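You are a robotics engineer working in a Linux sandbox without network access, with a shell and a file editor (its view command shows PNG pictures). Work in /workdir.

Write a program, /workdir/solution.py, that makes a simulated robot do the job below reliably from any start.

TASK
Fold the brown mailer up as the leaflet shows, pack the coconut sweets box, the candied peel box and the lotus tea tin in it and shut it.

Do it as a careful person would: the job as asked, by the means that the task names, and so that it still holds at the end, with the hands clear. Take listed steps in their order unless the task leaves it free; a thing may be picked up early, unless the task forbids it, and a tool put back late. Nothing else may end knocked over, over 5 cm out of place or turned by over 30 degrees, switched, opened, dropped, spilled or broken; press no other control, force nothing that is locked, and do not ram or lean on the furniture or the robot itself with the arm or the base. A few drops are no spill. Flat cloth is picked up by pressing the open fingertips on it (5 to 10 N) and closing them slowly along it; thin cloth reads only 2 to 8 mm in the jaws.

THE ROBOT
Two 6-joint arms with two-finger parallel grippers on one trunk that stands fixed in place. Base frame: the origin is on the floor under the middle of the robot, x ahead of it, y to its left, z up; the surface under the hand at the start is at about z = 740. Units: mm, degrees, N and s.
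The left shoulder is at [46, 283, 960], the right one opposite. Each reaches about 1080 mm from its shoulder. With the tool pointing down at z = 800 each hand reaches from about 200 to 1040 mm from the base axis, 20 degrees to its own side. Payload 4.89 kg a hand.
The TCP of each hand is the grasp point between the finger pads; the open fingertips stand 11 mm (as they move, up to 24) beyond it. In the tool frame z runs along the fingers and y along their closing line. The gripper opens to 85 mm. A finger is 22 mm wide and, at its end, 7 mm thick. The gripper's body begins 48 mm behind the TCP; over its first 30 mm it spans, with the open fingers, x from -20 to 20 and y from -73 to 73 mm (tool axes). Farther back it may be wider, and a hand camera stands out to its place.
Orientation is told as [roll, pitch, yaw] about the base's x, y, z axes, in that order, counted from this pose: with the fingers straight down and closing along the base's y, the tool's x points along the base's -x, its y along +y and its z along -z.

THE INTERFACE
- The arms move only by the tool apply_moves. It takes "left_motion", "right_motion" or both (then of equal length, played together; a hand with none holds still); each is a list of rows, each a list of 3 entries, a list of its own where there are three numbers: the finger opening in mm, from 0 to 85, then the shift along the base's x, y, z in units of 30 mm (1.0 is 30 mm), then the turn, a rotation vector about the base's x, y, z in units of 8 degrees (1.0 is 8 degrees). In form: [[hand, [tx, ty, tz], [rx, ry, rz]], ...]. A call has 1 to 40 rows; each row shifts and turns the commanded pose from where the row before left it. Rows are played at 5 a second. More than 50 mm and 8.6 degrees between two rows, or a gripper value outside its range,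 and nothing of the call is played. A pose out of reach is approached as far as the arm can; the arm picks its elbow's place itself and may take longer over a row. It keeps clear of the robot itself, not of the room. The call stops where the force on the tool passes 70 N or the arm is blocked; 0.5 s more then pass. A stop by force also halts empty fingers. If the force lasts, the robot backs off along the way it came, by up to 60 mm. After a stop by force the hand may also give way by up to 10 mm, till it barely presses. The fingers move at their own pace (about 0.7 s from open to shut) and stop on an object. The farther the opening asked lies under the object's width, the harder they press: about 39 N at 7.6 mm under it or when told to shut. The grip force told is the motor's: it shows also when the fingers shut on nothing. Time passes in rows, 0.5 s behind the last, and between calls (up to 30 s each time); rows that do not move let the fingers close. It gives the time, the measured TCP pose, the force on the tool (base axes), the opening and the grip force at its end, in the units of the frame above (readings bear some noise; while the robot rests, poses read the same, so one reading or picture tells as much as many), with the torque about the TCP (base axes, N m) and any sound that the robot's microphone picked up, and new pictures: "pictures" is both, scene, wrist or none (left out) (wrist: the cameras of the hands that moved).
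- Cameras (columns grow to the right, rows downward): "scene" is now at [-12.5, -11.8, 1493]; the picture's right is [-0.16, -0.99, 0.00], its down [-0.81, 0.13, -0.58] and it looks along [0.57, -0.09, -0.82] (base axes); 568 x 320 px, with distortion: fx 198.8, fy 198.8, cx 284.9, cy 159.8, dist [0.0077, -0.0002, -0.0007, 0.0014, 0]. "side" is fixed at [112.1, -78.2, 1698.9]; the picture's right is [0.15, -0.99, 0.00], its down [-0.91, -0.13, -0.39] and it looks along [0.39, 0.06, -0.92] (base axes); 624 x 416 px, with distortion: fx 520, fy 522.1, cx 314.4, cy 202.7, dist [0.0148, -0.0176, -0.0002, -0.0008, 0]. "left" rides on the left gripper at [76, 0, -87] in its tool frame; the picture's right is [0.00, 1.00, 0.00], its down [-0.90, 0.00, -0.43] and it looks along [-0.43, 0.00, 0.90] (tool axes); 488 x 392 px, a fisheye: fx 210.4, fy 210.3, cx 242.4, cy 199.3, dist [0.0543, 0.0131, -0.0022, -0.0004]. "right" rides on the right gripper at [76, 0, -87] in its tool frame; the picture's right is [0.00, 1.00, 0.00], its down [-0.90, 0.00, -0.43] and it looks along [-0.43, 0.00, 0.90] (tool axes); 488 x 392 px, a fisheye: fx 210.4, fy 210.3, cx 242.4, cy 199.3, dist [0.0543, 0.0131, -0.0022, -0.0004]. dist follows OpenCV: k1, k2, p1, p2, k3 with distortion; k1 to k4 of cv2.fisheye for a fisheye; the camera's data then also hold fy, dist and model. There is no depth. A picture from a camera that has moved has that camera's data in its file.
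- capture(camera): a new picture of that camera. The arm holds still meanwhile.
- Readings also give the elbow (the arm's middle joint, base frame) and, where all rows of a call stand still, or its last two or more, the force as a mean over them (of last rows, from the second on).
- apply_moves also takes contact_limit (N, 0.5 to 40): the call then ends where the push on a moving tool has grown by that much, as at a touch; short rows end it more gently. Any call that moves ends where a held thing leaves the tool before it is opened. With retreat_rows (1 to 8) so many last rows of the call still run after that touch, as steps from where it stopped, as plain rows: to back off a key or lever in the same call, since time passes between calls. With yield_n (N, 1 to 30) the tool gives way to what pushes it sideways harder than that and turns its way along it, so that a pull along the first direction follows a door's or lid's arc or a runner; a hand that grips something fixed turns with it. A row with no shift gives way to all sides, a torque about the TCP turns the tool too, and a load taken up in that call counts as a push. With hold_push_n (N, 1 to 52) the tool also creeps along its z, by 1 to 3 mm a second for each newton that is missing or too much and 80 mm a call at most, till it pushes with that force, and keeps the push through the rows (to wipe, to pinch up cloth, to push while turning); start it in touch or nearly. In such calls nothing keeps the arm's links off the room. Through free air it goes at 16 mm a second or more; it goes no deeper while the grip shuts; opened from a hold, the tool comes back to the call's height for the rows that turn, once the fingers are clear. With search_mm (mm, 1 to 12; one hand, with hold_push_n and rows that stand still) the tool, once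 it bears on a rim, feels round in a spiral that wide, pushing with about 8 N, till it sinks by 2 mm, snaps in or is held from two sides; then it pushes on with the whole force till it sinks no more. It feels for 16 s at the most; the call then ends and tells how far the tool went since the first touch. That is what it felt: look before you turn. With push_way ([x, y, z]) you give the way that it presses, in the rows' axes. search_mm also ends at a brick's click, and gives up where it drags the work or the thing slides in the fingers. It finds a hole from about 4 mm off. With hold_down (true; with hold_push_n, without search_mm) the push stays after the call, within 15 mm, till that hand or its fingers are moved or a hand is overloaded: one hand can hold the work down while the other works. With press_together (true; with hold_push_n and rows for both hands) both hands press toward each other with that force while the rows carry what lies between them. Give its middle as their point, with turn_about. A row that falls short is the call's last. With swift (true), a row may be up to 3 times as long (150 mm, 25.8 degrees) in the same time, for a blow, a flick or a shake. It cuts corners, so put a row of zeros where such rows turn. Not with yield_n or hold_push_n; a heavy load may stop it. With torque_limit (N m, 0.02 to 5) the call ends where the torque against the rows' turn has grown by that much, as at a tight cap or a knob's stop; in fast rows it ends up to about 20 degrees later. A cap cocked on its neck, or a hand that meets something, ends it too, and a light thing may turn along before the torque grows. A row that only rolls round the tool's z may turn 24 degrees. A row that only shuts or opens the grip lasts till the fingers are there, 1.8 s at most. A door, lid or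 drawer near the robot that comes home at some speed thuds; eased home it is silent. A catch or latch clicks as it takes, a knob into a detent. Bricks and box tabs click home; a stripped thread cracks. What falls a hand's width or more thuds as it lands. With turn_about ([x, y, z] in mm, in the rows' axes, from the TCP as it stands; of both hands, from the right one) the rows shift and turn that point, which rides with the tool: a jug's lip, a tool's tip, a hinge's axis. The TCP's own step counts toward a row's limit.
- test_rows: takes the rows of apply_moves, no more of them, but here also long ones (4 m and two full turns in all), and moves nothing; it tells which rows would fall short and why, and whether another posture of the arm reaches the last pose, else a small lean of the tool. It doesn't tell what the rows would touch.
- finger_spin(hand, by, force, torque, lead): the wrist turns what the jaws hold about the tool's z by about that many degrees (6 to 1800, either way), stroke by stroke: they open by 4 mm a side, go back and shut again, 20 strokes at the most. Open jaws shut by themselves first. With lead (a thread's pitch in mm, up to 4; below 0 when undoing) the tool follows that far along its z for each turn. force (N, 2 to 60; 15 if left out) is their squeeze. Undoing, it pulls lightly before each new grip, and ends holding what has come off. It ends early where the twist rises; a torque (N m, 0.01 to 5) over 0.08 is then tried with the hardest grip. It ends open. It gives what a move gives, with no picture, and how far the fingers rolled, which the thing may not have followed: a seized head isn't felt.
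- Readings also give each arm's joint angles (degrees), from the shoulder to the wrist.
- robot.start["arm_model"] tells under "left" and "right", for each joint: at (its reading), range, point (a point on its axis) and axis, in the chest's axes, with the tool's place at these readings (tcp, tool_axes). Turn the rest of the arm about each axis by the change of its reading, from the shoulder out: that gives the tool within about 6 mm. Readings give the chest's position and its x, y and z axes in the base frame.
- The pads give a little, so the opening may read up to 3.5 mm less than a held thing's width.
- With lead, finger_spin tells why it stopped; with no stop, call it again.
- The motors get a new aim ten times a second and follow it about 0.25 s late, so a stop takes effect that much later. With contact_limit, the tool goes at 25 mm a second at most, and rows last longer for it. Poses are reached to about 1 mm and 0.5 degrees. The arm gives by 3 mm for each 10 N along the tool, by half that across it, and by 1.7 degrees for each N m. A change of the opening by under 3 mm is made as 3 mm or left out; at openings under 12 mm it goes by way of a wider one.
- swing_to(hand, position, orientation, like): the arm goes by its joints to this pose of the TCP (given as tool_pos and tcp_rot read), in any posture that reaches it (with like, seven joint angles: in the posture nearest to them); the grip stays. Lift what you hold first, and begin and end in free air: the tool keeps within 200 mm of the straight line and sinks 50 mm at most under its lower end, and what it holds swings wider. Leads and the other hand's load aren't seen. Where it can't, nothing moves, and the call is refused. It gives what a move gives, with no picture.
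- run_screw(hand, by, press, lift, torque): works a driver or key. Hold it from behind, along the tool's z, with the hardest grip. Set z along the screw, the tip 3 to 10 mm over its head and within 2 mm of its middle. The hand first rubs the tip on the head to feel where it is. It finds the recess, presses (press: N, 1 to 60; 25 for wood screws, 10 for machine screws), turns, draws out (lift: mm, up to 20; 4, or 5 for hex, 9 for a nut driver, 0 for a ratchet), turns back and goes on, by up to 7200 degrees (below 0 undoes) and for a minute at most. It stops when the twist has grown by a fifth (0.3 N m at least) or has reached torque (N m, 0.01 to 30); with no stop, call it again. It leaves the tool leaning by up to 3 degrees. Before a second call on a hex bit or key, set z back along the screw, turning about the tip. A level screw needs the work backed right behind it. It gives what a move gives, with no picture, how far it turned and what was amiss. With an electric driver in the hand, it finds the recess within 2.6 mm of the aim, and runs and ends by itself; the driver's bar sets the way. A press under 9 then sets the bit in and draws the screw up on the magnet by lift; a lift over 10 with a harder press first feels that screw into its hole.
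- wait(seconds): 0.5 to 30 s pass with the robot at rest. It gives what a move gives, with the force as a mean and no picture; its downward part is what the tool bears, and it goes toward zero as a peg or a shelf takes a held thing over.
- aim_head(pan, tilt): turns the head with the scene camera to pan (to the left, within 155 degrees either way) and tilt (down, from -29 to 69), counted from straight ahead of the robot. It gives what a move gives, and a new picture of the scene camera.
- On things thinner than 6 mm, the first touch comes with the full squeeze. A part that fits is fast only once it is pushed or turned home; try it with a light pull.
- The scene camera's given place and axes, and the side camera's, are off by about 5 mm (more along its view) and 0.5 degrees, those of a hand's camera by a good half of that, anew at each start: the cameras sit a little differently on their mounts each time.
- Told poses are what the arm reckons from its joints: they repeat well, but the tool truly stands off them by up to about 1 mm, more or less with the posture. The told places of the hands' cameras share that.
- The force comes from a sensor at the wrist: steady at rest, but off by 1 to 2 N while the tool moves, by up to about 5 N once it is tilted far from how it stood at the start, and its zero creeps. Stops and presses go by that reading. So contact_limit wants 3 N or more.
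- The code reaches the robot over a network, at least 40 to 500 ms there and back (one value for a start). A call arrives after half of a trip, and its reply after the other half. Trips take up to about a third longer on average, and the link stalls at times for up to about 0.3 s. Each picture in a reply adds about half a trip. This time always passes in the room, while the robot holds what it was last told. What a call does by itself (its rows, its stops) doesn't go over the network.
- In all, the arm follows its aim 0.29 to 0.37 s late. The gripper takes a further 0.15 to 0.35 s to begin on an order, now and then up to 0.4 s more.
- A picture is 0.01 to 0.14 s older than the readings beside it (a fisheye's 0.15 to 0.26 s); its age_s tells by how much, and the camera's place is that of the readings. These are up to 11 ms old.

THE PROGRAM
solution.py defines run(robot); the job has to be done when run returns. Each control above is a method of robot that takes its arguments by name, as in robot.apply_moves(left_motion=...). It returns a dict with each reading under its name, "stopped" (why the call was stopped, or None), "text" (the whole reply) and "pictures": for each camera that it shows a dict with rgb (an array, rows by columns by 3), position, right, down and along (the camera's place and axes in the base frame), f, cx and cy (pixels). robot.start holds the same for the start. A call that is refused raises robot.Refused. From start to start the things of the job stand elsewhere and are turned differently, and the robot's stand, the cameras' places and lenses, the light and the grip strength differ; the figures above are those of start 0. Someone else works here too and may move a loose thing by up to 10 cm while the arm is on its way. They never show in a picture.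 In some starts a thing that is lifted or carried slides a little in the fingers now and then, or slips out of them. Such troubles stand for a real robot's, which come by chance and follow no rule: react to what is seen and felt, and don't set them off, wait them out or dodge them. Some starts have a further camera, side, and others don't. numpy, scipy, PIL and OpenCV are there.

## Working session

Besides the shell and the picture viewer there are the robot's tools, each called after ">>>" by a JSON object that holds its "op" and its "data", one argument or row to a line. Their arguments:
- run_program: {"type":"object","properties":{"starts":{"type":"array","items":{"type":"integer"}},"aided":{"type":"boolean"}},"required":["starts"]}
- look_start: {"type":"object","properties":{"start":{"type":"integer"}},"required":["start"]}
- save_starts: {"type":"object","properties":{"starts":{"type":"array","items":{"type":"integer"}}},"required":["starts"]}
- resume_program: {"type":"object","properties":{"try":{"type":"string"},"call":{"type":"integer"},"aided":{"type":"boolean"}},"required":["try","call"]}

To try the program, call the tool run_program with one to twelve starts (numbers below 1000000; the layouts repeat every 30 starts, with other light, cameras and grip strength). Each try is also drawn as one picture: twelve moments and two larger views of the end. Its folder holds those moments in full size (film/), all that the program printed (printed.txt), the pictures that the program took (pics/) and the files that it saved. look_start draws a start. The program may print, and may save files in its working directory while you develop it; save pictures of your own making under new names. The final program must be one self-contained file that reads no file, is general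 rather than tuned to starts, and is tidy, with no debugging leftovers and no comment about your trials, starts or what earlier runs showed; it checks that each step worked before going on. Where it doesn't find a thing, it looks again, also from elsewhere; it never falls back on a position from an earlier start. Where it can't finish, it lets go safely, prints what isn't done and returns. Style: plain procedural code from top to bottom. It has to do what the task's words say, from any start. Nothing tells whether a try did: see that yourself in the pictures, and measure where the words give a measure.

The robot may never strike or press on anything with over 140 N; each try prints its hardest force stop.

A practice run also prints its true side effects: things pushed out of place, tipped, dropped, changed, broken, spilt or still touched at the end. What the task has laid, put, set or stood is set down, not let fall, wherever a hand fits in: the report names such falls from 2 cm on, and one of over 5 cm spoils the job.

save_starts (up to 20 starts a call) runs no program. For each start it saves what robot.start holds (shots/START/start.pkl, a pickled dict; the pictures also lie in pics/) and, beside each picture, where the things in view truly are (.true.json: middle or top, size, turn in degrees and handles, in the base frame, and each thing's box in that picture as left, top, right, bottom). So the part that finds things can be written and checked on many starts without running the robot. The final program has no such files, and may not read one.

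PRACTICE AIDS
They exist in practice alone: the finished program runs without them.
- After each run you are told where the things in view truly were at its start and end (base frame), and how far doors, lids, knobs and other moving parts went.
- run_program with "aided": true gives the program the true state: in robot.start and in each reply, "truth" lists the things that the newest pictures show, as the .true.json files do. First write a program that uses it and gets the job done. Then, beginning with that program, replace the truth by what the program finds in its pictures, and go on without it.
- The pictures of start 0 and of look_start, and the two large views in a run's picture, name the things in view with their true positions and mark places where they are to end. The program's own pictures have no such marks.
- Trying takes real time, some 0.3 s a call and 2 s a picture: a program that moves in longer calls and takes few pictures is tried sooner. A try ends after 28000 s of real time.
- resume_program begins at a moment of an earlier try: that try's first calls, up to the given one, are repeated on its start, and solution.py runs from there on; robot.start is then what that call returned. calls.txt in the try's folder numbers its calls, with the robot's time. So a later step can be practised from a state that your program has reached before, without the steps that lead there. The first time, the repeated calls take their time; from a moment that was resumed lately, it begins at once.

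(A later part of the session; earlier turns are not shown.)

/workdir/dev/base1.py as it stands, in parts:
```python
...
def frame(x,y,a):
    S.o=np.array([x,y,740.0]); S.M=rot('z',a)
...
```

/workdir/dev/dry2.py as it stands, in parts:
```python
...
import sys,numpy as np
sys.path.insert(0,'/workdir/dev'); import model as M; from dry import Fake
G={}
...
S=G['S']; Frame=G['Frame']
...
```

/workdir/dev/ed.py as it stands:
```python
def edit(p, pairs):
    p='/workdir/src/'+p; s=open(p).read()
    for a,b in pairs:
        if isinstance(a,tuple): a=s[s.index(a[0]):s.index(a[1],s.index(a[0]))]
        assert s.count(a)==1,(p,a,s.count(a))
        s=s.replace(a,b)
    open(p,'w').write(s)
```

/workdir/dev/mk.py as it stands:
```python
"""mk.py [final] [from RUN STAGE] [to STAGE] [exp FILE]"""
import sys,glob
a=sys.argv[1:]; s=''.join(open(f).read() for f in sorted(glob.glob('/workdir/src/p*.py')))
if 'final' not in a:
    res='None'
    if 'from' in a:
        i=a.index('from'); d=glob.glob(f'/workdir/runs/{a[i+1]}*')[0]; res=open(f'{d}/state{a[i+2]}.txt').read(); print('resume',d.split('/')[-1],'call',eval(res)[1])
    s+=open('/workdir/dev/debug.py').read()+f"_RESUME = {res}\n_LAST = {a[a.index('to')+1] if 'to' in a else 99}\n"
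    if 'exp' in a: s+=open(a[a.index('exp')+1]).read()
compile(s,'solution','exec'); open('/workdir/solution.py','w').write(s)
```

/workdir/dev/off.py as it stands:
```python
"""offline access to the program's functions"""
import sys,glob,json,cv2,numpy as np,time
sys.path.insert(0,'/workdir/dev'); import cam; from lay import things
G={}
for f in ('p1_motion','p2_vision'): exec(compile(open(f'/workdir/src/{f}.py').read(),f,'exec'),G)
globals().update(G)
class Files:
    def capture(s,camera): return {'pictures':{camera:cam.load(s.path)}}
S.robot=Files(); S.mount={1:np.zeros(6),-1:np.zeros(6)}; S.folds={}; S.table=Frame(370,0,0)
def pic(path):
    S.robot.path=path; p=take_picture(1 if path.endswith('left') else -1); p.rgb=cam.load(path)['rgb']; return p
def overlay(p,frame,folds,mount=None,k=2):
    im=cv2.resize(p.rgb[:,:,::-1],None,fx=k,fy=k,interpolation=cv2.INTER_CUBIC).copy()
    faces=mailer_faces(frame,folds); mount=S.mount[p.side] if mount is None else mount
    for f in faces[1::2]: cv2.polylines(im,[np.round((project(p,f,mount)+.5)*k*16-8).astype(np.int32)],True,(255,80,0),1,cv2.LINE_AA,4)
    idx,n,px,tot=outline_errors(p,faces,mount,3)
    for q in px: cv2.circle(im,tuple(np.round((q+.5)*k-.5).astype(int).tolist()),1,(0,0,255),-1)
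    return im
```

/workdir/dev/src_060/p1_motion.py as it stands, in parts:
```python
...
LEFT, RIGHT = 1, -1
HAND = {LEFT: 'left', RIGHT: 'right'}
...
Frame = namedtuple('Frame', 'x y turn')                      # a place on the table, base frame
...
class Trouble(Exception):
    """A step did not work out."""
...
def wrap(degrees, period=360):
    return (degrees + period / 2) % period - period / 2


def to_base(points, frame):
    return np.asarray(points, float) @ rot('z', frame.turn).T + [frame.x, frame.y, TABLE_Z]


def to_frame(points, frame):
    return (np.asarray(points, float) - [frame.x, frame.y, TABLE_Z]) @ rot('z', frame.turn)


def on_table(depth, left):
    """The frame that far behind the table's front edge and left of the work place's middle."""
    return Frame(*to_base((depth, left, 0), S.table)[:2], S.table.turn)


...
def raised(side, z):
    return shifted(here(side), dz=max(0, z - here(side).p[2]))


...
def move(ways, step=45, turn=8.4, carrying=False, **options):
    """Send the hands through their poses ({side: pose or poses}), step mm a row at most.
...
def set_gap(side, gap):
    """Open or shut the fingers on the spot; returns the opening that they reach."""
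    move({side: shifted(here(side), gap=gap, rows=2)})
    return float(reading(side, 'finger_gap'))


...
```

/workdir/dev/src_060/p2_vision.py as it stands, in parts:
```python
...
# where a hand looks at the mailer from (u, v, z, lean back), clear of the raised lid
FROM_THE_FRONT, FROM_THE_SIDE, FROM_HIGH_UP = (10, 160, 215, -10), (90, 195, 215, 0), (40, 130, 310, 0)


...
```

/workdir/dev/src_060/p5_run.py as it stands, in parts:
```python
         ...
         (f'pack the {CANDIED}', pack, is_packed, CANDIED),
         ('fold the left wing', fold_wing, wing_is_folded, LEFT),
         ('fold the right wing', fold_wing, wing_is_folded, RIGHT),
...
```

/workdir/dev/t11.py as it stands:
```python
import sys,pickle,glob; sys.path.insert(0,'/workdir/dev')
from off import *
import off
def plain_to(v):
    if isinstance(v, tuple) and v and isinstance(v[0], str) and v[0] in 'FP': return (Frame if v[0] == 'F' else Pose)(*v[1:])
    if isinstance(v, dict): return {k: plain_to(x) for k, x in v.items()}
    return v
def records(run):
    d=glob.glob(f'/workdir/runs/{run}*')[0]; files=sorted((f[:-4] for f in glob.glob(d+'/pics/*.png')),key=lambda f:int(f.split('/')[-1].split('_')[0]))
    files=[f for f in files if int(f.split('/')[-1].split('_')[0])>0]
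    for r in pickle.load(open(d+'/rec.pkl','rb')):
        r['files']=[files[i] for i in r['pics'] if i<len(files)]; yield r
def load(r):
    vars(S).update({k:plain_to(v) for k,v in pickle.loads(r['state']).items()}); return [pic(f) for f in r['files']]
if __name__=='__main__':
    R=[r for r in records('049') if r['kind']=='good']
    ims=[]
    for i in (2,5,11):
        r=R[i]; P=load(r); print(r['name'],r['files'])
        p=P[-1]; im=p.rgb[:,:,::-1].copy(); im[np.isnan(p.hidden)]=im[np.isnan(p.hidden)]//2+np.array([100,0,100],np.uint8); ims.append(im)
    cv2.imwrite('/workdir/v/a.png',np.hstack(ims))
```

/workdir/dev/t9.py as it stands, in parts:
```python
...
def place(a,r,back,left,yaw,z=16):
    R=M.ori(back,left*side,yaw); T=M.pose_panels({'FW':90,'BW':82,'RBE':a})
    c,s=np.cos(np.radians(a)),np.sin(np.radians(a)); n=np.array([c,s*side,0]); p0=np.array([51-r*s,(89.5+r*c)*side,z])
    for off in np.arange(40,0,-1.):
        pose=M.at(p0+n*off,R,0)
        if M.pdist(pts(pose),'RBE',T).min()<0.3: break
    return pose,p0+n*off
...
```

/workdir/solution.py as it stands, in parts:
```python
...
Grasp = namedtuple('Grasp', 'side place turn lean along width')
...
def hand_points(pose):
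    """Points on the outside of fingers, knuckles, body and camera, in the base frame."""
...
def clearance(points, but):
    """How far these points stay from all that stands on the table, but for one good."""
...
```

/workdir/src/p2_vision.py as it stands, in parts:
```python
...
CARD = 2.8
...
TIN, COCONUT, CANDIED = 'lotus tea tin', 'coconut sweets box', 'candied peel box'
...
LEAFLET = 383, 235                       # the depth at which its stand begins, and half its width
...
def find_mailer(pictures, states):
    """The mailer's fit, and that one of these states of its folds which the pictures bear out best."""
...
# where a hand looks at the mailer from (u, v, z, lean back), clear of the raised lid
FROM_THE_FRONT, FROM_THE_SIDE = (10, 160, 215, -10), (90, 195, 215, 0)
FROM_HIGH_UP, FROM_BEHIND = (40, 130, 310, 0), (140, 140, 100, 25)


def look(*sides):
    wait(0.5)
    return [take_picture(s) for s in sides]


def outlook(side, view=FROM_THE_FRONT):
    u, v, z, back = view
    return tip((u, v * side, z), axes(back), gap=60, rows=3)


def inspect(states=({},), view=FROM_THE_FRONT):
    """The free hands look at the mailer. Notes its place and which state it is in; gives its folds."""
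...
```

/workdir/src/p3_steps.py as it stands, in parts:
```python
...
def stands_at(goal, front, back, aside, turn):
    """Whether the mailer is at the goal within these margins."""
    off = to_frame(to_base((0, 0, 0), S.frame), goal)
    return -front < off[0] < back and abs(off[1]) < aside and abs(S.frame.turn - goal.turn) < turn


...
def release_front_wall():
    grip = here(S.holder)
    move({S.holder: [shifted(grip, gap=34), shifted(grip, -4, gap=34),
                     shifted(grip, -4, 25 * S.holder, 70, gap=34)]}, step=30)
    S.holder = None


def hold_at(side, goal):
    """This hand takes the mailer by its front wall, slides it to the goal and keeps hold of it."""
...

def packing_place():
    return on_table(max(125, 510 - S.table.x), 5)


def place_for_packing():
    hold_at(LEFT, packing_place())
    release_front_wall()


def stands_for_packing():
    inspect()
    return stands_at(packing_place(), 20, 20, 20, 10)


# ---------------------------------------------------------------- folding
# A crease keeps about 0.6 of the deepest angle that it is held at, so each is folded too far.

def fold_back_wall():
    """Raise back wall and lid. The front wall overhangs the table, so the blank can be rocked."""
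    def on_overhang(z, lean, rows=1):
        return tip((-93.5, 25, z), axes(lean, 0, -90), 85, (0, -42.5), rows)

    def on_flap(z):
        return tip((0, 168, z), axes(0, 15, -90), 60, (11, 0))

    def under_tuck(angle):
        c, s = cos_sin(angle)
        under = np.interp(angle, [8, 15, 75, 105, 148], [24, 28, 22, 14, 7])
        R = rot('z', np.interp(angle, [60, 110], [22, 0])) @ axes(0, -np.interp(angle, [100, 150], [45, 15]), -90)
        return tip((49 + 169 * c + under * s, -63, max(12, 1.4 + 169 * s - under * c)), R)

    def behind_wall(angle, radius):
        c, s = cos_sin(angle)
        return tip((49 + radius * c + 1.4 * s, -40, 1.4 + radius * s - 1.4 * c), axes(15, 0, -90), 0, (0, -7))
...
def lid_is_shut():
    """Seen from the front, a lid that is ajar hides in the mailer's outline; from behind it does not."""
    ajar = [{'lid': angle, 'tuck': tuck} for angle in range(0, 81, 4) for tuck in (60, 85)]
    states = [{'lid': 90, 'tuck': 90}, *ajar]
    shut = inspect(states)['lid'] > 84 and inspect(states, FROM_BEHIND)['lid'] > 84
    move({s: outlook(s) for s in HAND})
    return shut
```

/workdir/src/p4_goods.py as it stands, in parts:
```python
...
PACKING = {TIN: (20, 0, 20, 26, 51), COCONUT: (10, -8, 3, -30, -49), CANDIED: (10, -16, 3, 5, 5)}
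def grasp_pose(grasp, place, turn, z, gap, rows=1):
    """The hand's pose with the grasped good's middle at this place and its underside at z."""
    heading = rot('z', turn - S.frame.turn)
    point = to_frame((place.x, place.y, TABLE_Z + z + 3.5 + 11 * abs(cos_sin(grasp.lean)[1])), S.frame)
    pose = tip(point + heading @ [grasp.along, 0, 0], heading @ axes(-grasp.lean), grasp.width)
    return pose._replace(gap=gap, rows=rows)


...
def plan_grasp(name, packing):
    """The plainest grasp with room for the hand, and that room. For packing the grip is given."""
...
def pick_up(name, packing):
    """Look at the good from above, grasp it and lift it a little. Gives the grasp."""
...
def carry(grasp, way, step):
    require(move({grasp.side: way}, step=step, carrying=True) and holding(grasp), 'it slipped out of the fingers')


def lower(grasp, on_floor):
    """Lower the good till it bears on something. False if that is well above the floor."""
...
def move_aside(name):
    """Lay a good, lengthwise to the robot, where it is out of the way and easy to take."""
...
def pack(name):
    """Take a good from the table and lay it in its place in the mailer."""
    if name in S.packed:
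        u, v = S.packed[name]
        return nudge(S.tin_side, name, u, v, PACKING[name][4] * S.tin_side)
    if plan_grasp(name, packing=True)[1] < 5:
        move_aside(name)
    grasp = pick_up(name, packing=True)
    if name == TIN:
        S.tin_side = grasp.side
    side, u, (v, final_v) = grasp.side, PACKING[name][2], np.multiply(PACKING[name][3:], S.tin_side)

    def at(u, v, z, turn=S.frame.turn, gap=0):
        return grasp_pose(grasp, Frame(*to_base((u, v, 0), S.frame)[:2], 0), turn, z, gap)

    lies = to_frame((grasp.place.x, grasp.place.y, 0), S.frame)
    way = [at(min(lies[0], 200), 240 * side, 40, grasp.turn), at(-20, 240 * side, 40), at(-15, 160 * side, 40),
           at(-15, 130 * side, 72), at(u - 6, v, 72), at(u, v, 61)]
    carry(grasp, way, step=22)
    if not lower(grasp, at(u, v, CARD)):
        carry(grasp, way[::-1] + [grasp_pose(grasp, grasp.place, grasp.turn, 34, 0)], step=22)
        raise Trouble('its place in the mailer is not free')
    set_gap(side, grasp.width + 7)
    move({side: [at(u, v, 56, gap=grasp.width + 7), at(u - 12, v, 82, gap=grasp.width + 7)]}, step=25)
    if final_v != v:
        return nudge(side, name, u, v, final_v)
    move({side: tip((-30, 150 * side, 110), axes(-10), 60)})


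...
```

```bash
cd /workdir && python3 - <<'EOF'
import sys; sys.path.insert(0,'/workdir/dev'); from ed import edit
edit('p3_steps.py',[
(("def packing_place():","# ---------------------------------------------------------------- folding"),'''def packing_place():
    return on_table(max(125, 510 - S.table.x), 5)


def place_for_packing():
    """Leave the mailer standing free, clear of everything. Its front wall is free next to the tin."""
    if not stands_at(packing_place(), 20, 20, 20, 10):
        hold_at(S.tin_side or LEFT, packing_place())
    if S.holder:
        release_front_wall()
        inspect()


def stands_for_packing():
    inspect()
    return stands_at(packing_place(), 20, 20, 20, 10)


'''),
('''    shut = inspect(states)['lid'] > 84 and inspect(states, FROM_BEHIND)['lid'] > 84
''','''    if inspect(states)['lid'] < 82:
        return False
    to_leaflet = LEAFLET[0] - to_frame(to_base((0, 0, 0), S.frame), S.table)[0]
    shut = inspect(states, (min(140, to_leaflet - 30), 140, 100, 25))['lid'] > 84
'''),
])
edit('p2_vision.py',[
('''FROM_THE_FRONT, FROM_THE_SIDE = (10, 160, 215, -10), (90, 195, 215, 0)
FROM_HIGH_UP, FROM_BEHIND = (40, 130, 310, 0), (140, 140, 100, 25)
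''','''FROM_THE_FRONT, FROM_THE_SIDE, FROM_HIGH_UP = (10, 160, 215, -10), (90, 195, 215, 0), (40, 130, 310, 0)
''')])
edit('p4_goods.py',[
(("    if plan_grasp(name, packing=True)[1] < 5:","    set_gap(side, grasp.width + 7)"),'''    place_for_packing()
    if plan_grasp(name, packing=True)[1] < 5:
        move_aside(name)
    move({s: [raised(s, 170), outlook(s)] for s in HAND})
    grasp = pick_up(name, packing=True)
    if name == TIN:
        S.tin_side = grasp.side
    side, u, (v, final_v) = grasp.side, PACKING[name][2], np.multiply(PACKING[name][3:], S.tin_side)

    def at(u, v, z, gap=0):
        return grasp_pose(grasp, Frame(*to_base((u, v, 0), S.frame)[:2], 0), S.frame.turn, z, gap)

    def to_the_wall():
        abreast = min(to_frame((grasp.place.x, grasp.place.y, 0), S.frame)[0], 200)
        return [at(abreast, 240 * side, 40)._replace(R=grasp_pose(grasp, grasp.place, grasp.turn, 0, 0).R),
                at(-20, 240 * side, 40), at(-15, 160 * side, 40)]

    over_the_wall = [at(-15, 130 * side, 72), at(u - 6, v, 72), at(u, v, 61)]
    carry(grasp, to_the_wall() + over_the_wall, step=22)
    seen, _ = find_mailer(look(-side), [{}])
    if seen.share > 0.55 and not stands_at(seen.frame, 8, 8, 8, 5):      # it has been moved meanwhile
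        carry(grasp, over_the_wall[::-1], step=22)
        S.frame = seen.frame
        carry(grasp, over_the_wall, step=22)
    if not lower(grasp, at(u, v, CARD)):
        back = (to_the_wall() + over_the_wall)[::-1]
        carry(grasp, back + [grasp_pose(grasp, grasp.place, grasp.turn, 34, 0)], step=22)
        raise Trouble('its place in the mailer is not free')
'''),
])
s=open('src/p4_goods.py').read()
a=s.index("    def at(u, v, z, gap=0):"); b=s.index("    over_the_wall = ")
s=s[:a]+'''    def at(u, v, z, turn=0, gap=0):
        return grasp_pose(grasp, Frame(*to_base((u, v, 0), S.frame)[:2], 0), S.frame.turn + turn, z, gap)

    abreast = min(to_frame((grasp.place.x, grasp.place.y, 0), S.frame)[0], 200)
    to_the_wall = [at(abreast, 240 * side, 40, grasp.turn - S.frame.turn), at(-20, 240 * side, 40),
                   at(-15, 160 * side, 40)]
'''+s[b:]
s=s.replace("to_the_wall()","to_the_wall")
open('src/p4_goods.py','w').write(s)
edit('p5_run.py',[
('''         ('fold the left wing',''','''         ('place the mailer for shutting', place_for_packing, stands_for_packing),
         ('fold the left wing',''')])
EOF
sed -n '/^def pack/,/^def is_packed/p' src/p4_goods.py; python3 dev/dry2.py 300 0 v 2>&1 | grep -E "pack|lid_is|^t |Err" | cut -c1-170
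```

```text
def pack(name):
    """Take a good from the table and lay it in its place in the mailer."""
    if name in S.packed:
        u, v = S.packed[name]
        return nudge(S.tin_side, name, u, v, PACKING[name][4] * S.tin_side)
    place_for_packing()
    if plan_grasp(name, packing=True)[1] < 5:
        move_aside(name)
    move({s: [raised(s, 170), outlook(s)] for s in HAND})
    grasp = pick_up(name, packing=True)
    if name == TIN:
        S.tin_side = grasp.side
    side, u, (v, final_v) = grasp.side, PACKING[name][2], np.multiply(PACKING[name][3:], S.tin_side)

    def at(u, v, z, turn=0, gap=0):
        return grasp_pose(grasp, Frame(*to_base((u, v, 0), S.frame)[:2], 0), S.frame.turn + turn, z, gap)

    abreast = min(to_frame((grasp.place.x, grasp.place.y, 0), S.frame)[0], 200)
    to_the_wall = [at(abreast, 240 * side, 40, grasp.turn - S.frame.turn), at(-20, 240 * side, 40),
                   at(-15, 160 * side, 40)]
    over_the_wall = [at(-15, 130 * side, 72), at(u - 6, v, 72), at(u, v, 61)]
    carry(grasp, to_the_wall + over_the_wall, step=22)
    seen, _ = find_mailer(look(-side), [{}])
    if seen.share > 0.55 and not stands_at(seen.frame, 8, 8, 8, 5):      # it has been moved meanwhile
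        carry(grasp, over_the_wall[::-1], step=22)
        S.frame = seen.frame
        carry(grasp, over_the_wall, step=22)
    if not lower(grasp, at(u, v, CARD)):
        back = (to_the_wall + over_the_wall)[::-1]
        carry(grasp, back + [grasp_pose(grasp, grasp.place, grasp.turn, 34, 0)], step=22)
        raise Trouble('its place in the mailer is not free')
    set_gap(side, grasp.width + 7)
    move({side: [at(u, v, 56, gap=grasp.width + 7), at(u - 12, v, 82, gap=grasp.width + 7)]}, step=25)
    if final_v != v:
        return nudge(side, name, u, v, final_v)
    move({side: tip((-30, 150 * side, 110), axes(-10), 60)})


def is_packed(name):
t 586.0000000000006 calls 242 {'lotu': [130.0, -273.0], 'coco': [241.0, 260.0], 'cand': [208.0, -287.0]}
```

```bash
cd /workdir && python3 dev/mk.py from 063_start68 12 to 14; cat > dev/e5.py <<'EOF'

_pick_up, _done = pick_up, set()
def pick_up(name, packing):
    g = _pick_up(name, packing)
    if packing and name not in _done:
        _done.add(name)
        rng = np.random.default_rng(int(abs(S.table.x * 1000 + S.table.y * 77)) + len(name))
        a, d = rng.uniform(0, 2 * np.pi), rng.uniform(40, 100); du, dv = d * np.cos(a), np.clip(d * np.sin(a), -100, 100)
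        dv = min(dv, 25) if g.side == RIGHT else max(dv, -60)
        print('FORCED', name[:4], 'box moved by', round(du), round(dv))
        S.frame = Frame(S.frame.x - du, S.frame.y - dv, S.frame.turn)
    return g
EOF
```

```text
resume 063_start68 call 269
```

>>> {"op": "resume_program", "data": {
  "try": "063_start68",
  "call": 269,
  "aided": true
}}

```text
start 68: the program ran to its end; ended at 968 s after 375 calls; force stops 0; side effects: none; picture: runs/064_start68/film.png
truly, at the start (base frame, mm): brown mailer middle [398.0, 55.0, 741.0], turned -86.0 degrees; coconut sweets box middle [497.0, 293.0, 751.0], turned -47.0 degrees; brown mailer inside top [402.0, 56.0, 743.0], turned -86.0 degrees; candied peel box middle [569.0, -187.0, 750.0], turned -164.0 degrees; lotus tea tin middle [480.0, -216.0, 752.0], turned -94.0 degrees; filter housing middle [601.0, -328.0, 807.0], turned -90.0 degrees; filter housing middle [496.0, -328.0, 807.0], turned -90.0 degrees; brown mailer left lid wing middle [540.0, 167.0, 741.0], turned to 0.0 degrees (shut 90.0, open 0.0); filter housing middle [391.0, -328.0, 807.0], turned -90.0 degrees; brown mailer left back ear middle [464.0, 172.0, 741.0], turned to 0.0 degrees (shut 90.0, open 0.0); leaflet middle [800.0, 83.0, 873.0], turned -91.0 degrees; brown mailer tuck flap middle [617.0, 72.0, 741.0], turned to -0.0 degrees (shut 90.0, open 0.0); brown mailer lid middle [547.0, 66.0, 741.0], turned to -0.0 degrees (shut 90.0, open 0.0); brown mailer left inner wall middle [385.0, 234.0, 741.0], turned to -0.0 degrees (shut 90.0, open 0.0); brown mailer left wall top middle [387.0, 205.0, 741.0], turned to -0.0 degrees (shut 90.0, open 0.0); brown mailer left outer wall middle [389.0,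 175.0, 741.0], turned to -0.0 degrees (shut 90.0, open 0.0)
truly, at the end (base frame, mm): brown mailer middle [514.0, 65.0, 741.0], turned -93.0 degrees; coconut sweets box middle [504.0, 31.0, 754.0], turned 30.0 degrees; brown mailer inside top [518.0, 65.0, 743.0], turned -93.0 degrees; candied peel box middle [496.0, -73.0, 750.0], turned 179.0 degrees; lotus tea tin middle [532.0, 2.0, 755.0], turned -52.0 degrees; brown mailer left lid wing middle [570.0, 163.0, 842.0], turned to -3.0 degrees (shut 90.0, open 0.0); brown mailer right lid wing middle [559.0, -38.0, 842.0], turned to 0.0 degrees (shut 90.0, open 0.0); brown mailer tuck flap middle [563.0, 63.0, 912.0], turned to 1.1 degrees (shut 90.0, open 0.0); filter housing middle [496.0, -328.0, 807.0], turned -90.0 degrees; filter housing middle [391.0, -328.0, 807.0], turned -90.0 degrees; brown mailer left wall top middle [519.0, 155.0, 795.0], turned to 90.1 degrees (shut 90.0, open 0.0); filter housing middle [601.0, -328.0, 807.0], turned -90.0 degrees; brown mailer right wall top middle [510.0, -25.0, 794.0], turned to 93.2 degrees (shut 90.0, open 0.0); brown mailer left front ear middle [491.0, 157.0, 767.0], turned to 89.4 degrees (shut 90.0, open 0.0); brown mailer lid middle [564.0, 63.0, 842.0], turned to 0.3 degrees (shut 90.0, open 0.0); brown mailer left outer wall middle [519.0, 159.0, 768.0], turned to 89.5 degrees (shut 90.0, open 0.0)
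truly, parts that move: brown mailer left lid wing turns from 90 (shut) to 0 (open) degrees: 0 at the start, -3.1 to 0 on the way, -3 at the end; brown mailer left back ear turns from 90 (shut) to 0 (open) degrees: 0 at the start, -23.2 to 139.8 on the way, 89.4 at the end; brown mailer tuck flap turns from 90 (shut) to 0 (open) degrees: -0 at the start, -0 to 1.6 on the way, 1.1 at the end; brown mailer lid turns from 90 (shut) to 0 (open) degrees: -0 at the start, -0 to 6.7 on the way, 0.3 at the end; brown mailer left inner wall turns from 90 (shut) to 0 (open) degrees: -0 at the start, -0 to 109.8 on the way, 89.1 at the end; brown mailer left wall top turns from 90 (shut) to 0 (open) degrees: -0 at the start, -0.6 to 91.9 on the way, 90.1 at the end; brown mailer left outer wall turns from 90 (shut) to 0 (open) degrees: -0 at the start, -0.1 to 90.4 on the way, 89.5 at the end; brown mailer right lid wing turns from 90 (shut) to 0 (open) degrees: 0 at the start, 0 to 0 on the way, 0 at the end
```

```bash
cd /workdir && cut -c1-150 runs/064_start68/log.txt; python3 dev/mk.py exp dev/e5.py
```

```text
STAGE 12 pack the coconut sweets box call 269 t=480.7
  coco 273 pick_up sc0.97 at[241,229],0 err(1.2,-0.9,1) z11 tilt0
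  jaws 278 coco True true off [-1.0, -0.0]
    0 MOVED 280 pack:1224 brown m [8.0, -83.0, 0.0] tilt 0
    0 MOVED 280 pack:1224 lotus t [6.0, -78.0, 0.0] tilt 0
  look 282 carry_out sh0.74 moved(8.0,-84.1,0.2) err(0.3,-0.5,0.3) 
    0 MOVED 284 pack:1229 brown m [9.0, -84.0, 0.0] tilt 0
    0 MOVED 284 pack:1229 candied [2.0, -37.0, 0.0] tilt 0
    0 MOVED 284 pack:1229 lotus t [7.0, -79.0, 0.0] tilt 0
While trying to pack the coconut sweets box: its place in the mailer is not free.
    290 t515 let_go:183 {l: [0,0,0],r: [0,0,0]} g35.8,60.2 BW=90 FW=90 LFE=89 LIW=89 LLW=-3 LOW=90 LWT=90 RWT=92 box[8,-85],-0 STOP stopped in row 5 (
  look 297 is_packed sh0.89 moved(8.0,-84.3,-0.1) err(-0.2,0.3,0.2) 
  coco 300 is_packed sc0.54 at[14,-36],-72 err(-0.6,-427.7,-73) z11 tilt0 MISSED
  coco 304 is_packed sc0.46 at[18,-54],-74 err(2.5,-445.7,-75) z11 tilt0 MISSED
  coco 309 locate sc0.90 at[240,229],0 err(0.2,-0.4,-1) z11 tilt0
RETRY is_packed ('coconut sweets box',) 309 BW=90 LLW=-3 LWT=90 RBE=89 RIW=88 ROW=90 RWT=92 box[0,0],-0
  look 316 hold_at sh0.85 moved(0.4,0.7,-0.1) err(0.4,0.3,-0.1) 
  look 321 place_for_packing sh0.92 moved(0.1,-0.7,0.2) err(0.4,-0.4,0.1) 
  coco 325 pick_up sc0.96 at[240,230],2 err(0.7,0.1,1) z11 tilt0
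  jaws 330 coco True true off [-2.0, 1.0]
  look 334 carry_out sh0.84 moved(0.2,0.1,0.1) err(0.6,-0.2,0.2) 
  look 346 is_packed sh0.90 moved(-0.0,0.3,-0.0) err(0.4,-0.1,0.0) 
  coco 349 is_packed sc0.97 at[4,52],-2 err(2.4,1.4,-1) z14 tilt0
STAGE 13 pack the candied peel box call 350 t=597.8
  cand 354 pick_up sc0.96 at[267,-276],0 err(-1.2,0.8,0) z10 tilt0
While trying to pack the candied peel box: the hand has no room at the candied peel box.
  look 361 is_packed sh0.92 moved(0.1,-0.0,0.0) err(0.5,-0.1,0.1) 
  cand 364 is_packed sc0.00 at[-40,-27],74 err(-99.9,254.8,74) z10 tilt0 MISSED
  cand 368 is_packed sc0.02 at[-50,-9],74 err(-110.5,272.8,74) z10 tilt0 MISSED
  cand 373 locate sc0.70 at[268,-274],-6 err(-0.3,3.1,-6) z10 tilt0
  cand 377 locate sc0.80 at[266,-275],2 err(-1.8,1.6,2) z10 tilt0
RETRY is_packed ('candied peel box',) 377 LFE=89 LIW=89 LLW=-3 LOW=90 LWT=90 RWT=92 box[-1,0],-0
  cand 380 pick_up sc0.96 at[269,-276],0 err(0.2,0.7,0) z10 tilt0
  jaws 385 cand True true off [-0.0, 0.0]
  cand 394 pick_up sc0.96 at[274,-244],2 err(-1.3,0.1,2) z10 tilt0
  jaws 399 cand True true off [1.0, -0.0]
  look 403 carry_out sh0.83 moved(-0.5,0.0,0.1) err(0.0,-0.1,0.2) 
While trying to pack the candied peel box: its place in the mailer is not free.
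    409 t679 let_go:183 {l: [0,0,0],r: [0,0,1]} g60.5,35.8 LLW=-3 LWT=90 RBE=89 RFE=89 RIW=88 ROW=90 RWT=92 box[-1,0],-0 STOP stopped in row 8 (right 
  look 416 is_packed sh0.91 moved(-0.2,-0.1,-0.0) err(0.4,-0.2,0.0) 
  cand 419 is_packed sc0.02 at[-38,-4],86 err(-104.6,245.3,85) z10 tilt0 MISSED
  cand 423 is_packed sc0.04 at[-50,-6],74 err(-116.6,243.7,73) z10 tilt0 MISSED
  cand 428 locate sc0.64 at[274,-244],-2 err(-0.3,1.1,-3) z10 tilt0
  cand 432 locate sc0.79 at[272,-245],2 err(-1.8,-0.4,1) z10 tilt0
  cand 436 locate sc0.81 at[274,-240],8 err(-0.3,4.1,7) z10 tilt0
RETRY is_packed ('candied peel box',) 436 LBE=89 LLW=-3 LOW=90 LWT=90 RBE=89 RWT=92 box[0,0],-0
  cand 440 pick_up sc0.97 at[274,-245],2 err(-0.7,0.0,1) z10 tilt0
  jaws 445 cand True true off [-1.0, 0.0]
  look 449 carry_out sh0.85 moved(-0.4,0.1,0.1) err(-0.0,-0.1,0.2) 
While trying to pack the candied peel box: its place in the mailer is not free.
    455 t741 let_go:183 {l: [-1,0,0],r: [1,-1,0]} g60.5,35.8 LLW=-3 LWT=90 RBE=89 RFE=89 RIW=88 ROW=90 RWT=92 box[0,0],-0 STOP stopped in row 8 (right
  look 462 is_packed sh0.91 moved(-0.0,0.0,0.0) err(0.3,-0.2,0.1) 
  cand 465 is_packed sc0.01 at[-39,-19],74 err(-107.2,230.3,72) z10 tilt0 MISSED
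  cand 469 is_packed sc0.01 at[-50,2],74 err(-117.7,251.3,72) z10 tilt0 MISSED
  cand 474 locate sc0.66 at[276,-244],2 err(0.2,1.1,0) z10 tilt0
  cand 478 locate sc0.79 at[274,-244],4 err(-1.3,1.1,2) z10 tilt0
  cand 482 locate sc0.82 at[276,-239],10 err(0.2,5.6,8) z10 tilt0
RETRY is_packed ('candied peel box',) 482 LBE=89 LLW=-3 LOW=90 LWT=90 RBE=89 RWT=92 box[0,0],-0
  cand 486 pick_up sc0.97 at[275,-245],2 err(0.2,0.0,0) z10 tilt0
  cand 489 pick_up sc0.96 at[275,-244],0 err(-0.4,1.0,-2) z10 tilt0
  jaws 494 cand True true off [-0.0, 1.0]
  look 498 carry_out sh0.85 moved(-0.5,-0.0,0.1) err(-0.2,-0.2,0.1) 
While trying to pack the candied peel box: its place in the mailer is not free.
    504 t805 let_go:183 {l: [-1,0,1],r: [0,-1,-1]} g60.5,35.8 LLW=-3 LWT=90 RBE=89 RFE=89 RIW=88 ROW=90 RWT=92 box[0,0],-0 STOP stopped in row 8 (righ
  look 511 is_packed sh0.90 moved(0.0,-0.4,0.0) err(0.4,-0.6,0.1) 
  cand 514 is_packed sc0.00 at[-50,-2],16 err(-116.6,246.9,16) z10 tilt0 MISSED
  cand 518 is_packed sc0.02 at[-50,0],74 err(-116.6,248.4,74) z10 tilt0 MISSED
  cand 523 locate sc0.64 at[274,-242],-2 err(-0.3,1.6,-2) z10 tilt0
  cand 527 locate sc0.79 at[272,-244],2 err(-1.8,0.1,2) z10 tilt0
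  cand 531 locate sc0.82 at[274,-239],8 err(-0.3,4.6,8) z10 tilt0
RETRY is_packed ('candied peel box',) 531 LBE=89 LLW=-3 LOW=90 LWT=90 RBE=89 RWT=92 box[0,1],-0
  cand 535 pick_up sc0.97 at[274,-243],0 err(-0.7,0.5,0) z10 tilt0
  cand 538 pick_up sc0.96 at[273,-244],2 err(-1.2,0.0,2) z10 tilt0
  jaws 543 cand True true off [-1.0, 1.0]
    0 MOVED 545 pack:1224 candied [-81.0, 121.0, -33.0] tilt 0
    545 t852 pack:1224 {l: [0,0,0],r: [0,-1,0]} g60.5,0.0 BW=90 FW=90 LLW=-3 RBE=89 RFE=89 RIW=88 ROW=90 RWT=92 box[0,1],-0 STOP stopped in row 14 (ri
While trying to pack the candied peel box: it slipped out of the fingers.
  look 552 is_packed sh0.86 moved(-0.3,0.8,-0.2) err(0.1,0.3,-0.2) 
  cand 555 is_packed sc0.01 at[-50,-8],74 err(-36.0,121.9,75) z10 tilt0 MISSED
  cand 559 is_packed sc0.02 at[-47,-7],62 err(-33.0,121.9,63) z10 tilt0 MISSED
  cand 564 locate sc0.60 at[194,-124],-2 err(1.2,0.1,-1) z10 tilt0 MISSED
  cand 568 locate sc0.68 at[193,-124],2 err(-0.3,0.1,3) z10 tilt0
  cand 572 locate sc0.52 at[196,-124],2 err(2.7,0.1,3) z10 tilt0 MISSED
  cand 576 locate sc0.84 at[192,-124],-4 err(-1.8,0.1,-3) z10 tilt0
RETRY is_packed ('candied peel box',) 576 LFE=89 LIW=89 LLW=-3 LOW=90 LWT=90 RFE=89 ROW=90 RWT=92 box[0,0],0
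  cand 579 pick_up sc0.96 at[194,-123],0 err(0.2,0.5,1) z10 tilt0
    0 MOVED 581 pick_up:1103<move_aside:1163 brown m [0.0, -14.0, 45.0] tilt 32
    0 MOVED 581 pick_up:1103<move_aside:1163 coconut [-10.0, -101.0, 22.0] tilt 32
    0 MOVED 581 pick_up:1103<move_aside:1163 lotus t [4.0, -31.0, 11.0] tilt 32
    581 t894 pick_up:1103<move_aside:1163 {l: [0,-1,1],r: [-1,-1,5]} g85.1,59.2 BW=90 FW=90 LFE=89 RBE=89 RFE=89 RIW=85 ROW=90 RWT=95 box[0,-13],0 STO
While trying to pack the candied peel box: the fingers came down on the candied peel box.
    0 MOVED 584 let_go:186 brown m [1.0, 9.0, -41.0] tilt 0
    0 MOVED 584 let_go:186 coconut [1.0, 11.0, -24.0] tilt 0
  look 589 is_packed sh0.85 moved(2.6,2.5,-1.6) err(0.7,0.8,-0.8) 
  cand 592 is_packed sc0.01 at[-50,20],72 err(-32.7,152.8,73) z10 tilt0 MISSED
  cand 596 is_packed sc0.04 at[-50,32],72 err(-32.3,164.8,73) z10 tilt0 MISSED
  cand 601 locate sc0.67 at[194,-125],-2 err(1.2,-1.4,-1) z10 tilt0
  cand 605 locate sc0.74 at[193,-124],2 err(-0.3,0.1,3) z10 tilt0
  cand 609 locate sc0.52 at[196,-124],2 err(2.7,0.1,3) z10 tilt0 MISSED
  cand 613 locate sc0.89 at[192,-124],-4 err(-1.8,0.1,-3) z10 tilt0
RETRY is_packed ('candied peel box',) 613 LFE=89 LIW=89 LLW=-3 LWT=90 RFE=89 RIW=85 ROW=90 RWT=95 box[-1,-1],1
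  cand 616 pick_up sc0.96 at[194,-123],0 err(0.2,0.5,1) z10 tilt0
    618 t939 pick_up:1103<move_aside:1163 {l: [0,0,1],r: [-1,-1,1]} g85.1,56.3 BW=90 FW=90 LIW=89 RBE=89 RFE=89 RIW=86 ROW=90 RWT=93 box[1,6],-1 STOP 
While trying to pack the candied peel box: the fingers came down on the candied peel box.
  look 625 is_packed sh0.83 moved(1.9,6.9,-1.4) err(0.8,0.6,-0.2) 
  cand 628 is_packed sc0.00 at[-50,22],71 err(-29.9,163.8,72) z10 tilt0 MISSED
  cand 632 is_packed sc0.06 at[-46,28],-65 err(-25.1,169.6,-64) z10 tilt0 MISSED
  cand 637 locate sc0.77 at[194,-125],-2 err(1.2,-1.4,-1) z10 tilt0
  cand 641 locate sc0.85 at[193,-125],-2 err(-0.3,-1.4,-1) z10 tilt0
RETRY is_packed ('candied peel box',) 641 LFE=89 LIW=89 LLW=-3 LOW=90 LWT=90 RWT=93 box[-1,-1],0
FAILED LFE=89 LIW=89 LLW=-3 LOW=90 LWT=90 RWT=93 box[-1,-1],0
Traceback (most recent call last):
  File "solution.py", line 1416, in run
    if i: carry_out(step[0], step[1], _counted(step[2]), *step[3:])
          ~~~~~~~~~^^^^^^^^^^^^^^^^^^^^^^^^^^^^^^^^^^^^^^^^^^^^^^^^
  File "solution.py", line 1291, in carry_out
    raise Trouble(f'could not {what}')
<run_path>.Trouble: could not pack the candied peel box
```

```bash
cd /workdir && cat > dev/t23.py <<'EOF'
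import sys; sys.path.insert(0,'/workdir/dev')
from t11 import *
d=glob.glob('/workdir/runs/064*')[0]
files=sorted((f[:-4] for f in glob.glob(d+'/pics/*.png')),key=lambda f:int(f.split('/')[-1].split('_')[0])); print([f.split('/')[-1] for f in files[:14]])
R=[r for r in pickle.load(open(d+'/rec.pkl','rb')) if r['kind']=='mailer' and len(r['pics'])==1]
for r in R[:3]: print(r['pics'],r['where'],{k:v for k,v in r['truth'][COCONUT].items() if k in('centre','tilt','yaw')}, r['truth'][TIN]['centre'],r['truth']['brown mailer']['centre'])
files=[f for f in files if int(f.split('/')[-1].split('_')[0])>269]
a=[cv2.imread(files[i]+'.png') for i in (1,R[0]['pics'][0])]
cv2.imwrite('/workdir/v/a.png',np.hstack([cv2.resize(a[0][150:330,140:340],None,fx=3,fy=3,interpolation=cv2.INTER_CUBIC),cv2.resize(a[1][90:270,20:260],None,fx=3,fy=3,interpolation=cv2.INTER_CUBIC)]))
EOF
python3 dev/t23.py
```

```text
['316_left', '321_left', '325_right', '340_left', '341_right', '344_left', '349_right', '353_left', '354_right', '361_left', '365_left', '366_right', '370_left', '376_left']
[2] find_mailer:1380<pack:1225 {'centre': [511.0, 86.0, 800.0], 'yaw': 1.0, 'tilt': 13} [536.0, -75.0, 755.0] [518.0, -27.0, 741.0]
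[9] find_mailer:1380<inspect:552 {'centre': [542.0, 280.0, 751.0], 'yaw': 1.0, 'tilt': 0} [527.0, 13.0, 755.0] [510.0, 56.0, 742.0]
[14] find_mailer:1380<pack:1225 {'centre': [512.0, 86.0, 812.0], 'yaw': 0.0, 'tilt': 0} [527.0, 13.0, 755.0] [510.0, 56.0, 741.0]
```

View /workdir/v/a.png

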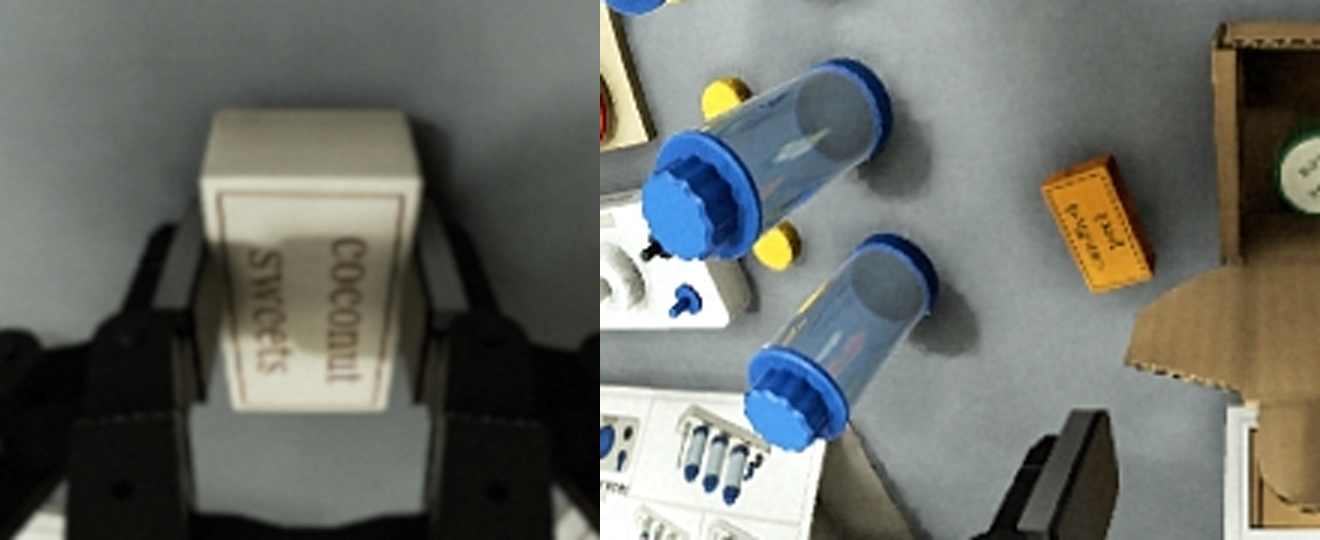

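```bash
cd /workdir && cat > dev/t24.py <<'EOF'
import sys; sys.path.insert(0,'/workdir/dev')
from t11 import *
for f in ('p3_steps','p4_goods'): exec(compile(open(f'/workdir/src/{f}.py').read(),f,'exec'),G)
globals().update(G)
d=glob.glob('/workdir/runs/064*')[0]
R=[r for r in pickle.load(open(d+'/rec.pkl','rb')) if r['kind']=='good' and r['name']==CANDIED and r['args'][1]==(-70,70)]
r=R[-2]; vars(S).update({k:plain_to(v) for k,v in pickle.loads(r['state']).items()})
place=S.goods[CANDIED]; print(to_frame((place.x,place.y,0),S.frame),place.turn,S.frame.turn,S.packed, [to_frame(h,S.frame).round() for h in S.housings])
for k in (0,90,180,270):
    turn=wrap(place.turn+k)
    if abs(turn)>140: continue
    print(round(turn),[round(clearance(np.vstack([hand_points(grasp_pose(Grasp(-1,place,turn,lean,0,66 if k%180 else 36),place,turn,z,85 if k%180 else 56)) for z in (0,20,40)]),CANDIED),1) for lean in (0,-12,12,-24,24)])
print(plan_grasp(CANDIED,False))
EOF
python3 dev/t24.py; cat runs/05[5-8]*/log.txt runs/06[03]*/log.txt | grep -E "^  (lotu|coco|cand) [0-9]+ is_packed" | python3 -c "
import sys,re,collections,numpy as np
D=collections.defaultdict(list)
for l in sys.stdin:
    m=re.search(r'(\w+) \d+ is_packed sc(\S+) .*err\((\S+?),(\S+?),',l)
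    if m: D[m[1],np.hypot(float(m[3]),float(m[4]))<12].append(float(m[2]))
for k in sorted(D): print(k,len(D[k]),np.sort(D[k])[:4] if k[1] else np.sort(D[k])[-4:])
"
```

```text
[ -15.46087162 -129.22834515 -740.        ] -4.0 -0.17939050675166687 {'lotus tea tin': array([ 20.5, -54. ]), 'coconut sweets box': array([ 4. , 52.5])} [array([-116., -384.,  124.]), array([ -14., -384.,  124.]), array([  91., -386.,  124.])]
-4 [np.float64(0.0), np.float64(0.0), np.float64(0.0), np.float64(0.0), np.float64(0.0)]
86 [np.float64(0.0), np.float64(0.0), np.float64(1.5), np.float64(0.0), np.float64(5.6)]
-94 [np.float64(0.0), np.float64(1.5), np.float64(0.0), np.float64(5.6), np.float64(0.0)]
(Grasp(side=-1, place=Frame(x=494.1996485408649, y=-72.89400785717672, turn=-4.0), turn=-4.0, lean=0, along=0, width=36), np.float64(0.0))
('cand', np.False_) 6 [0.   0.01 0.03 0.03]
('cand', np.True_) 37 [0.69 0.75 0.79 0.82]
('coco', np.False_) 30 [0.53 0.53 0.53 0.53]
('coco', np.True_) 37 [0.7  0.77 0.83 0.83]
('lotu', np.False_) 36 [0.01 0.01 0.01 0.02]
('lotu', np.True_) 41 [0.71 0.73 0.74 0.75]
```

```bash
cd /workdir && grep -hE "^  lotu [0-9]+ is_packed" runs/058*/log.txt runs/063*/log.txt | cut -c1-90 | head -12;  for r in runs/05[5-8]* runs/06[03]*; do n=$(grep -cE "^  lotu [0-9]+ is_packed sc0.0" $r/log.txt); [ $n -gt 0 ] && echo $r $n; done
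```

```text
  lotu 296 is_packed sc0.83 at[16,-54],-0 err(-2.9,0.3,0) z15 tilt0
  lotu 265 is_packed sc0.87 at[17,-52],-1 err(-0.7,0.8,0) z15 tilt0
  lotu 243 is_packed sc0.75 at[13,-53],0 err(-3.0,2.1,0) z15 tilt0
  lotu 265 is_packed sc0.75 at[20,-51],-1 err(0.4,2.3,0) z15 tilt0
  lotu 260 is_packed sc0.78 at[18,-51],-0 err(-0.8,2.8,0) z15 tilt0
  lotu 252 is_packed sc0.91 at[19,-54],-0 err(-0.6,-1.0,0) z15 tilt0
  lotu 276 is_packed sc0.73 at[16,-52],-0 err(-2.8,2.0,0) z15 tilt0
  lotu 258 is_packed sc0.00 at[-50,-87],-0 err(-234.3,62.2,0) z12 tilt0 MISSED
  lotu 262 is_packed sc0.00 at[-50,-15],-0 err(-234.1,134.2,0) z12 tilt0 MISSED
  lotu 290 is_packed sc0.87 at[19,-54],-0 err(-0.1,0.0,0) z15 tilt0
  lotu 277 is_packed sc0.76 at[18,-52],-0 err(-0.7,1.1,0) z15 tilt0
  lotu 268 is_packed sc0.97 at[20,-54],0 err(0.8,-0.3,0) z15 tilt0
runs/057_start51 6
runs/057_start60 14
runs/058_start66 2
runs/060_start58 14
```

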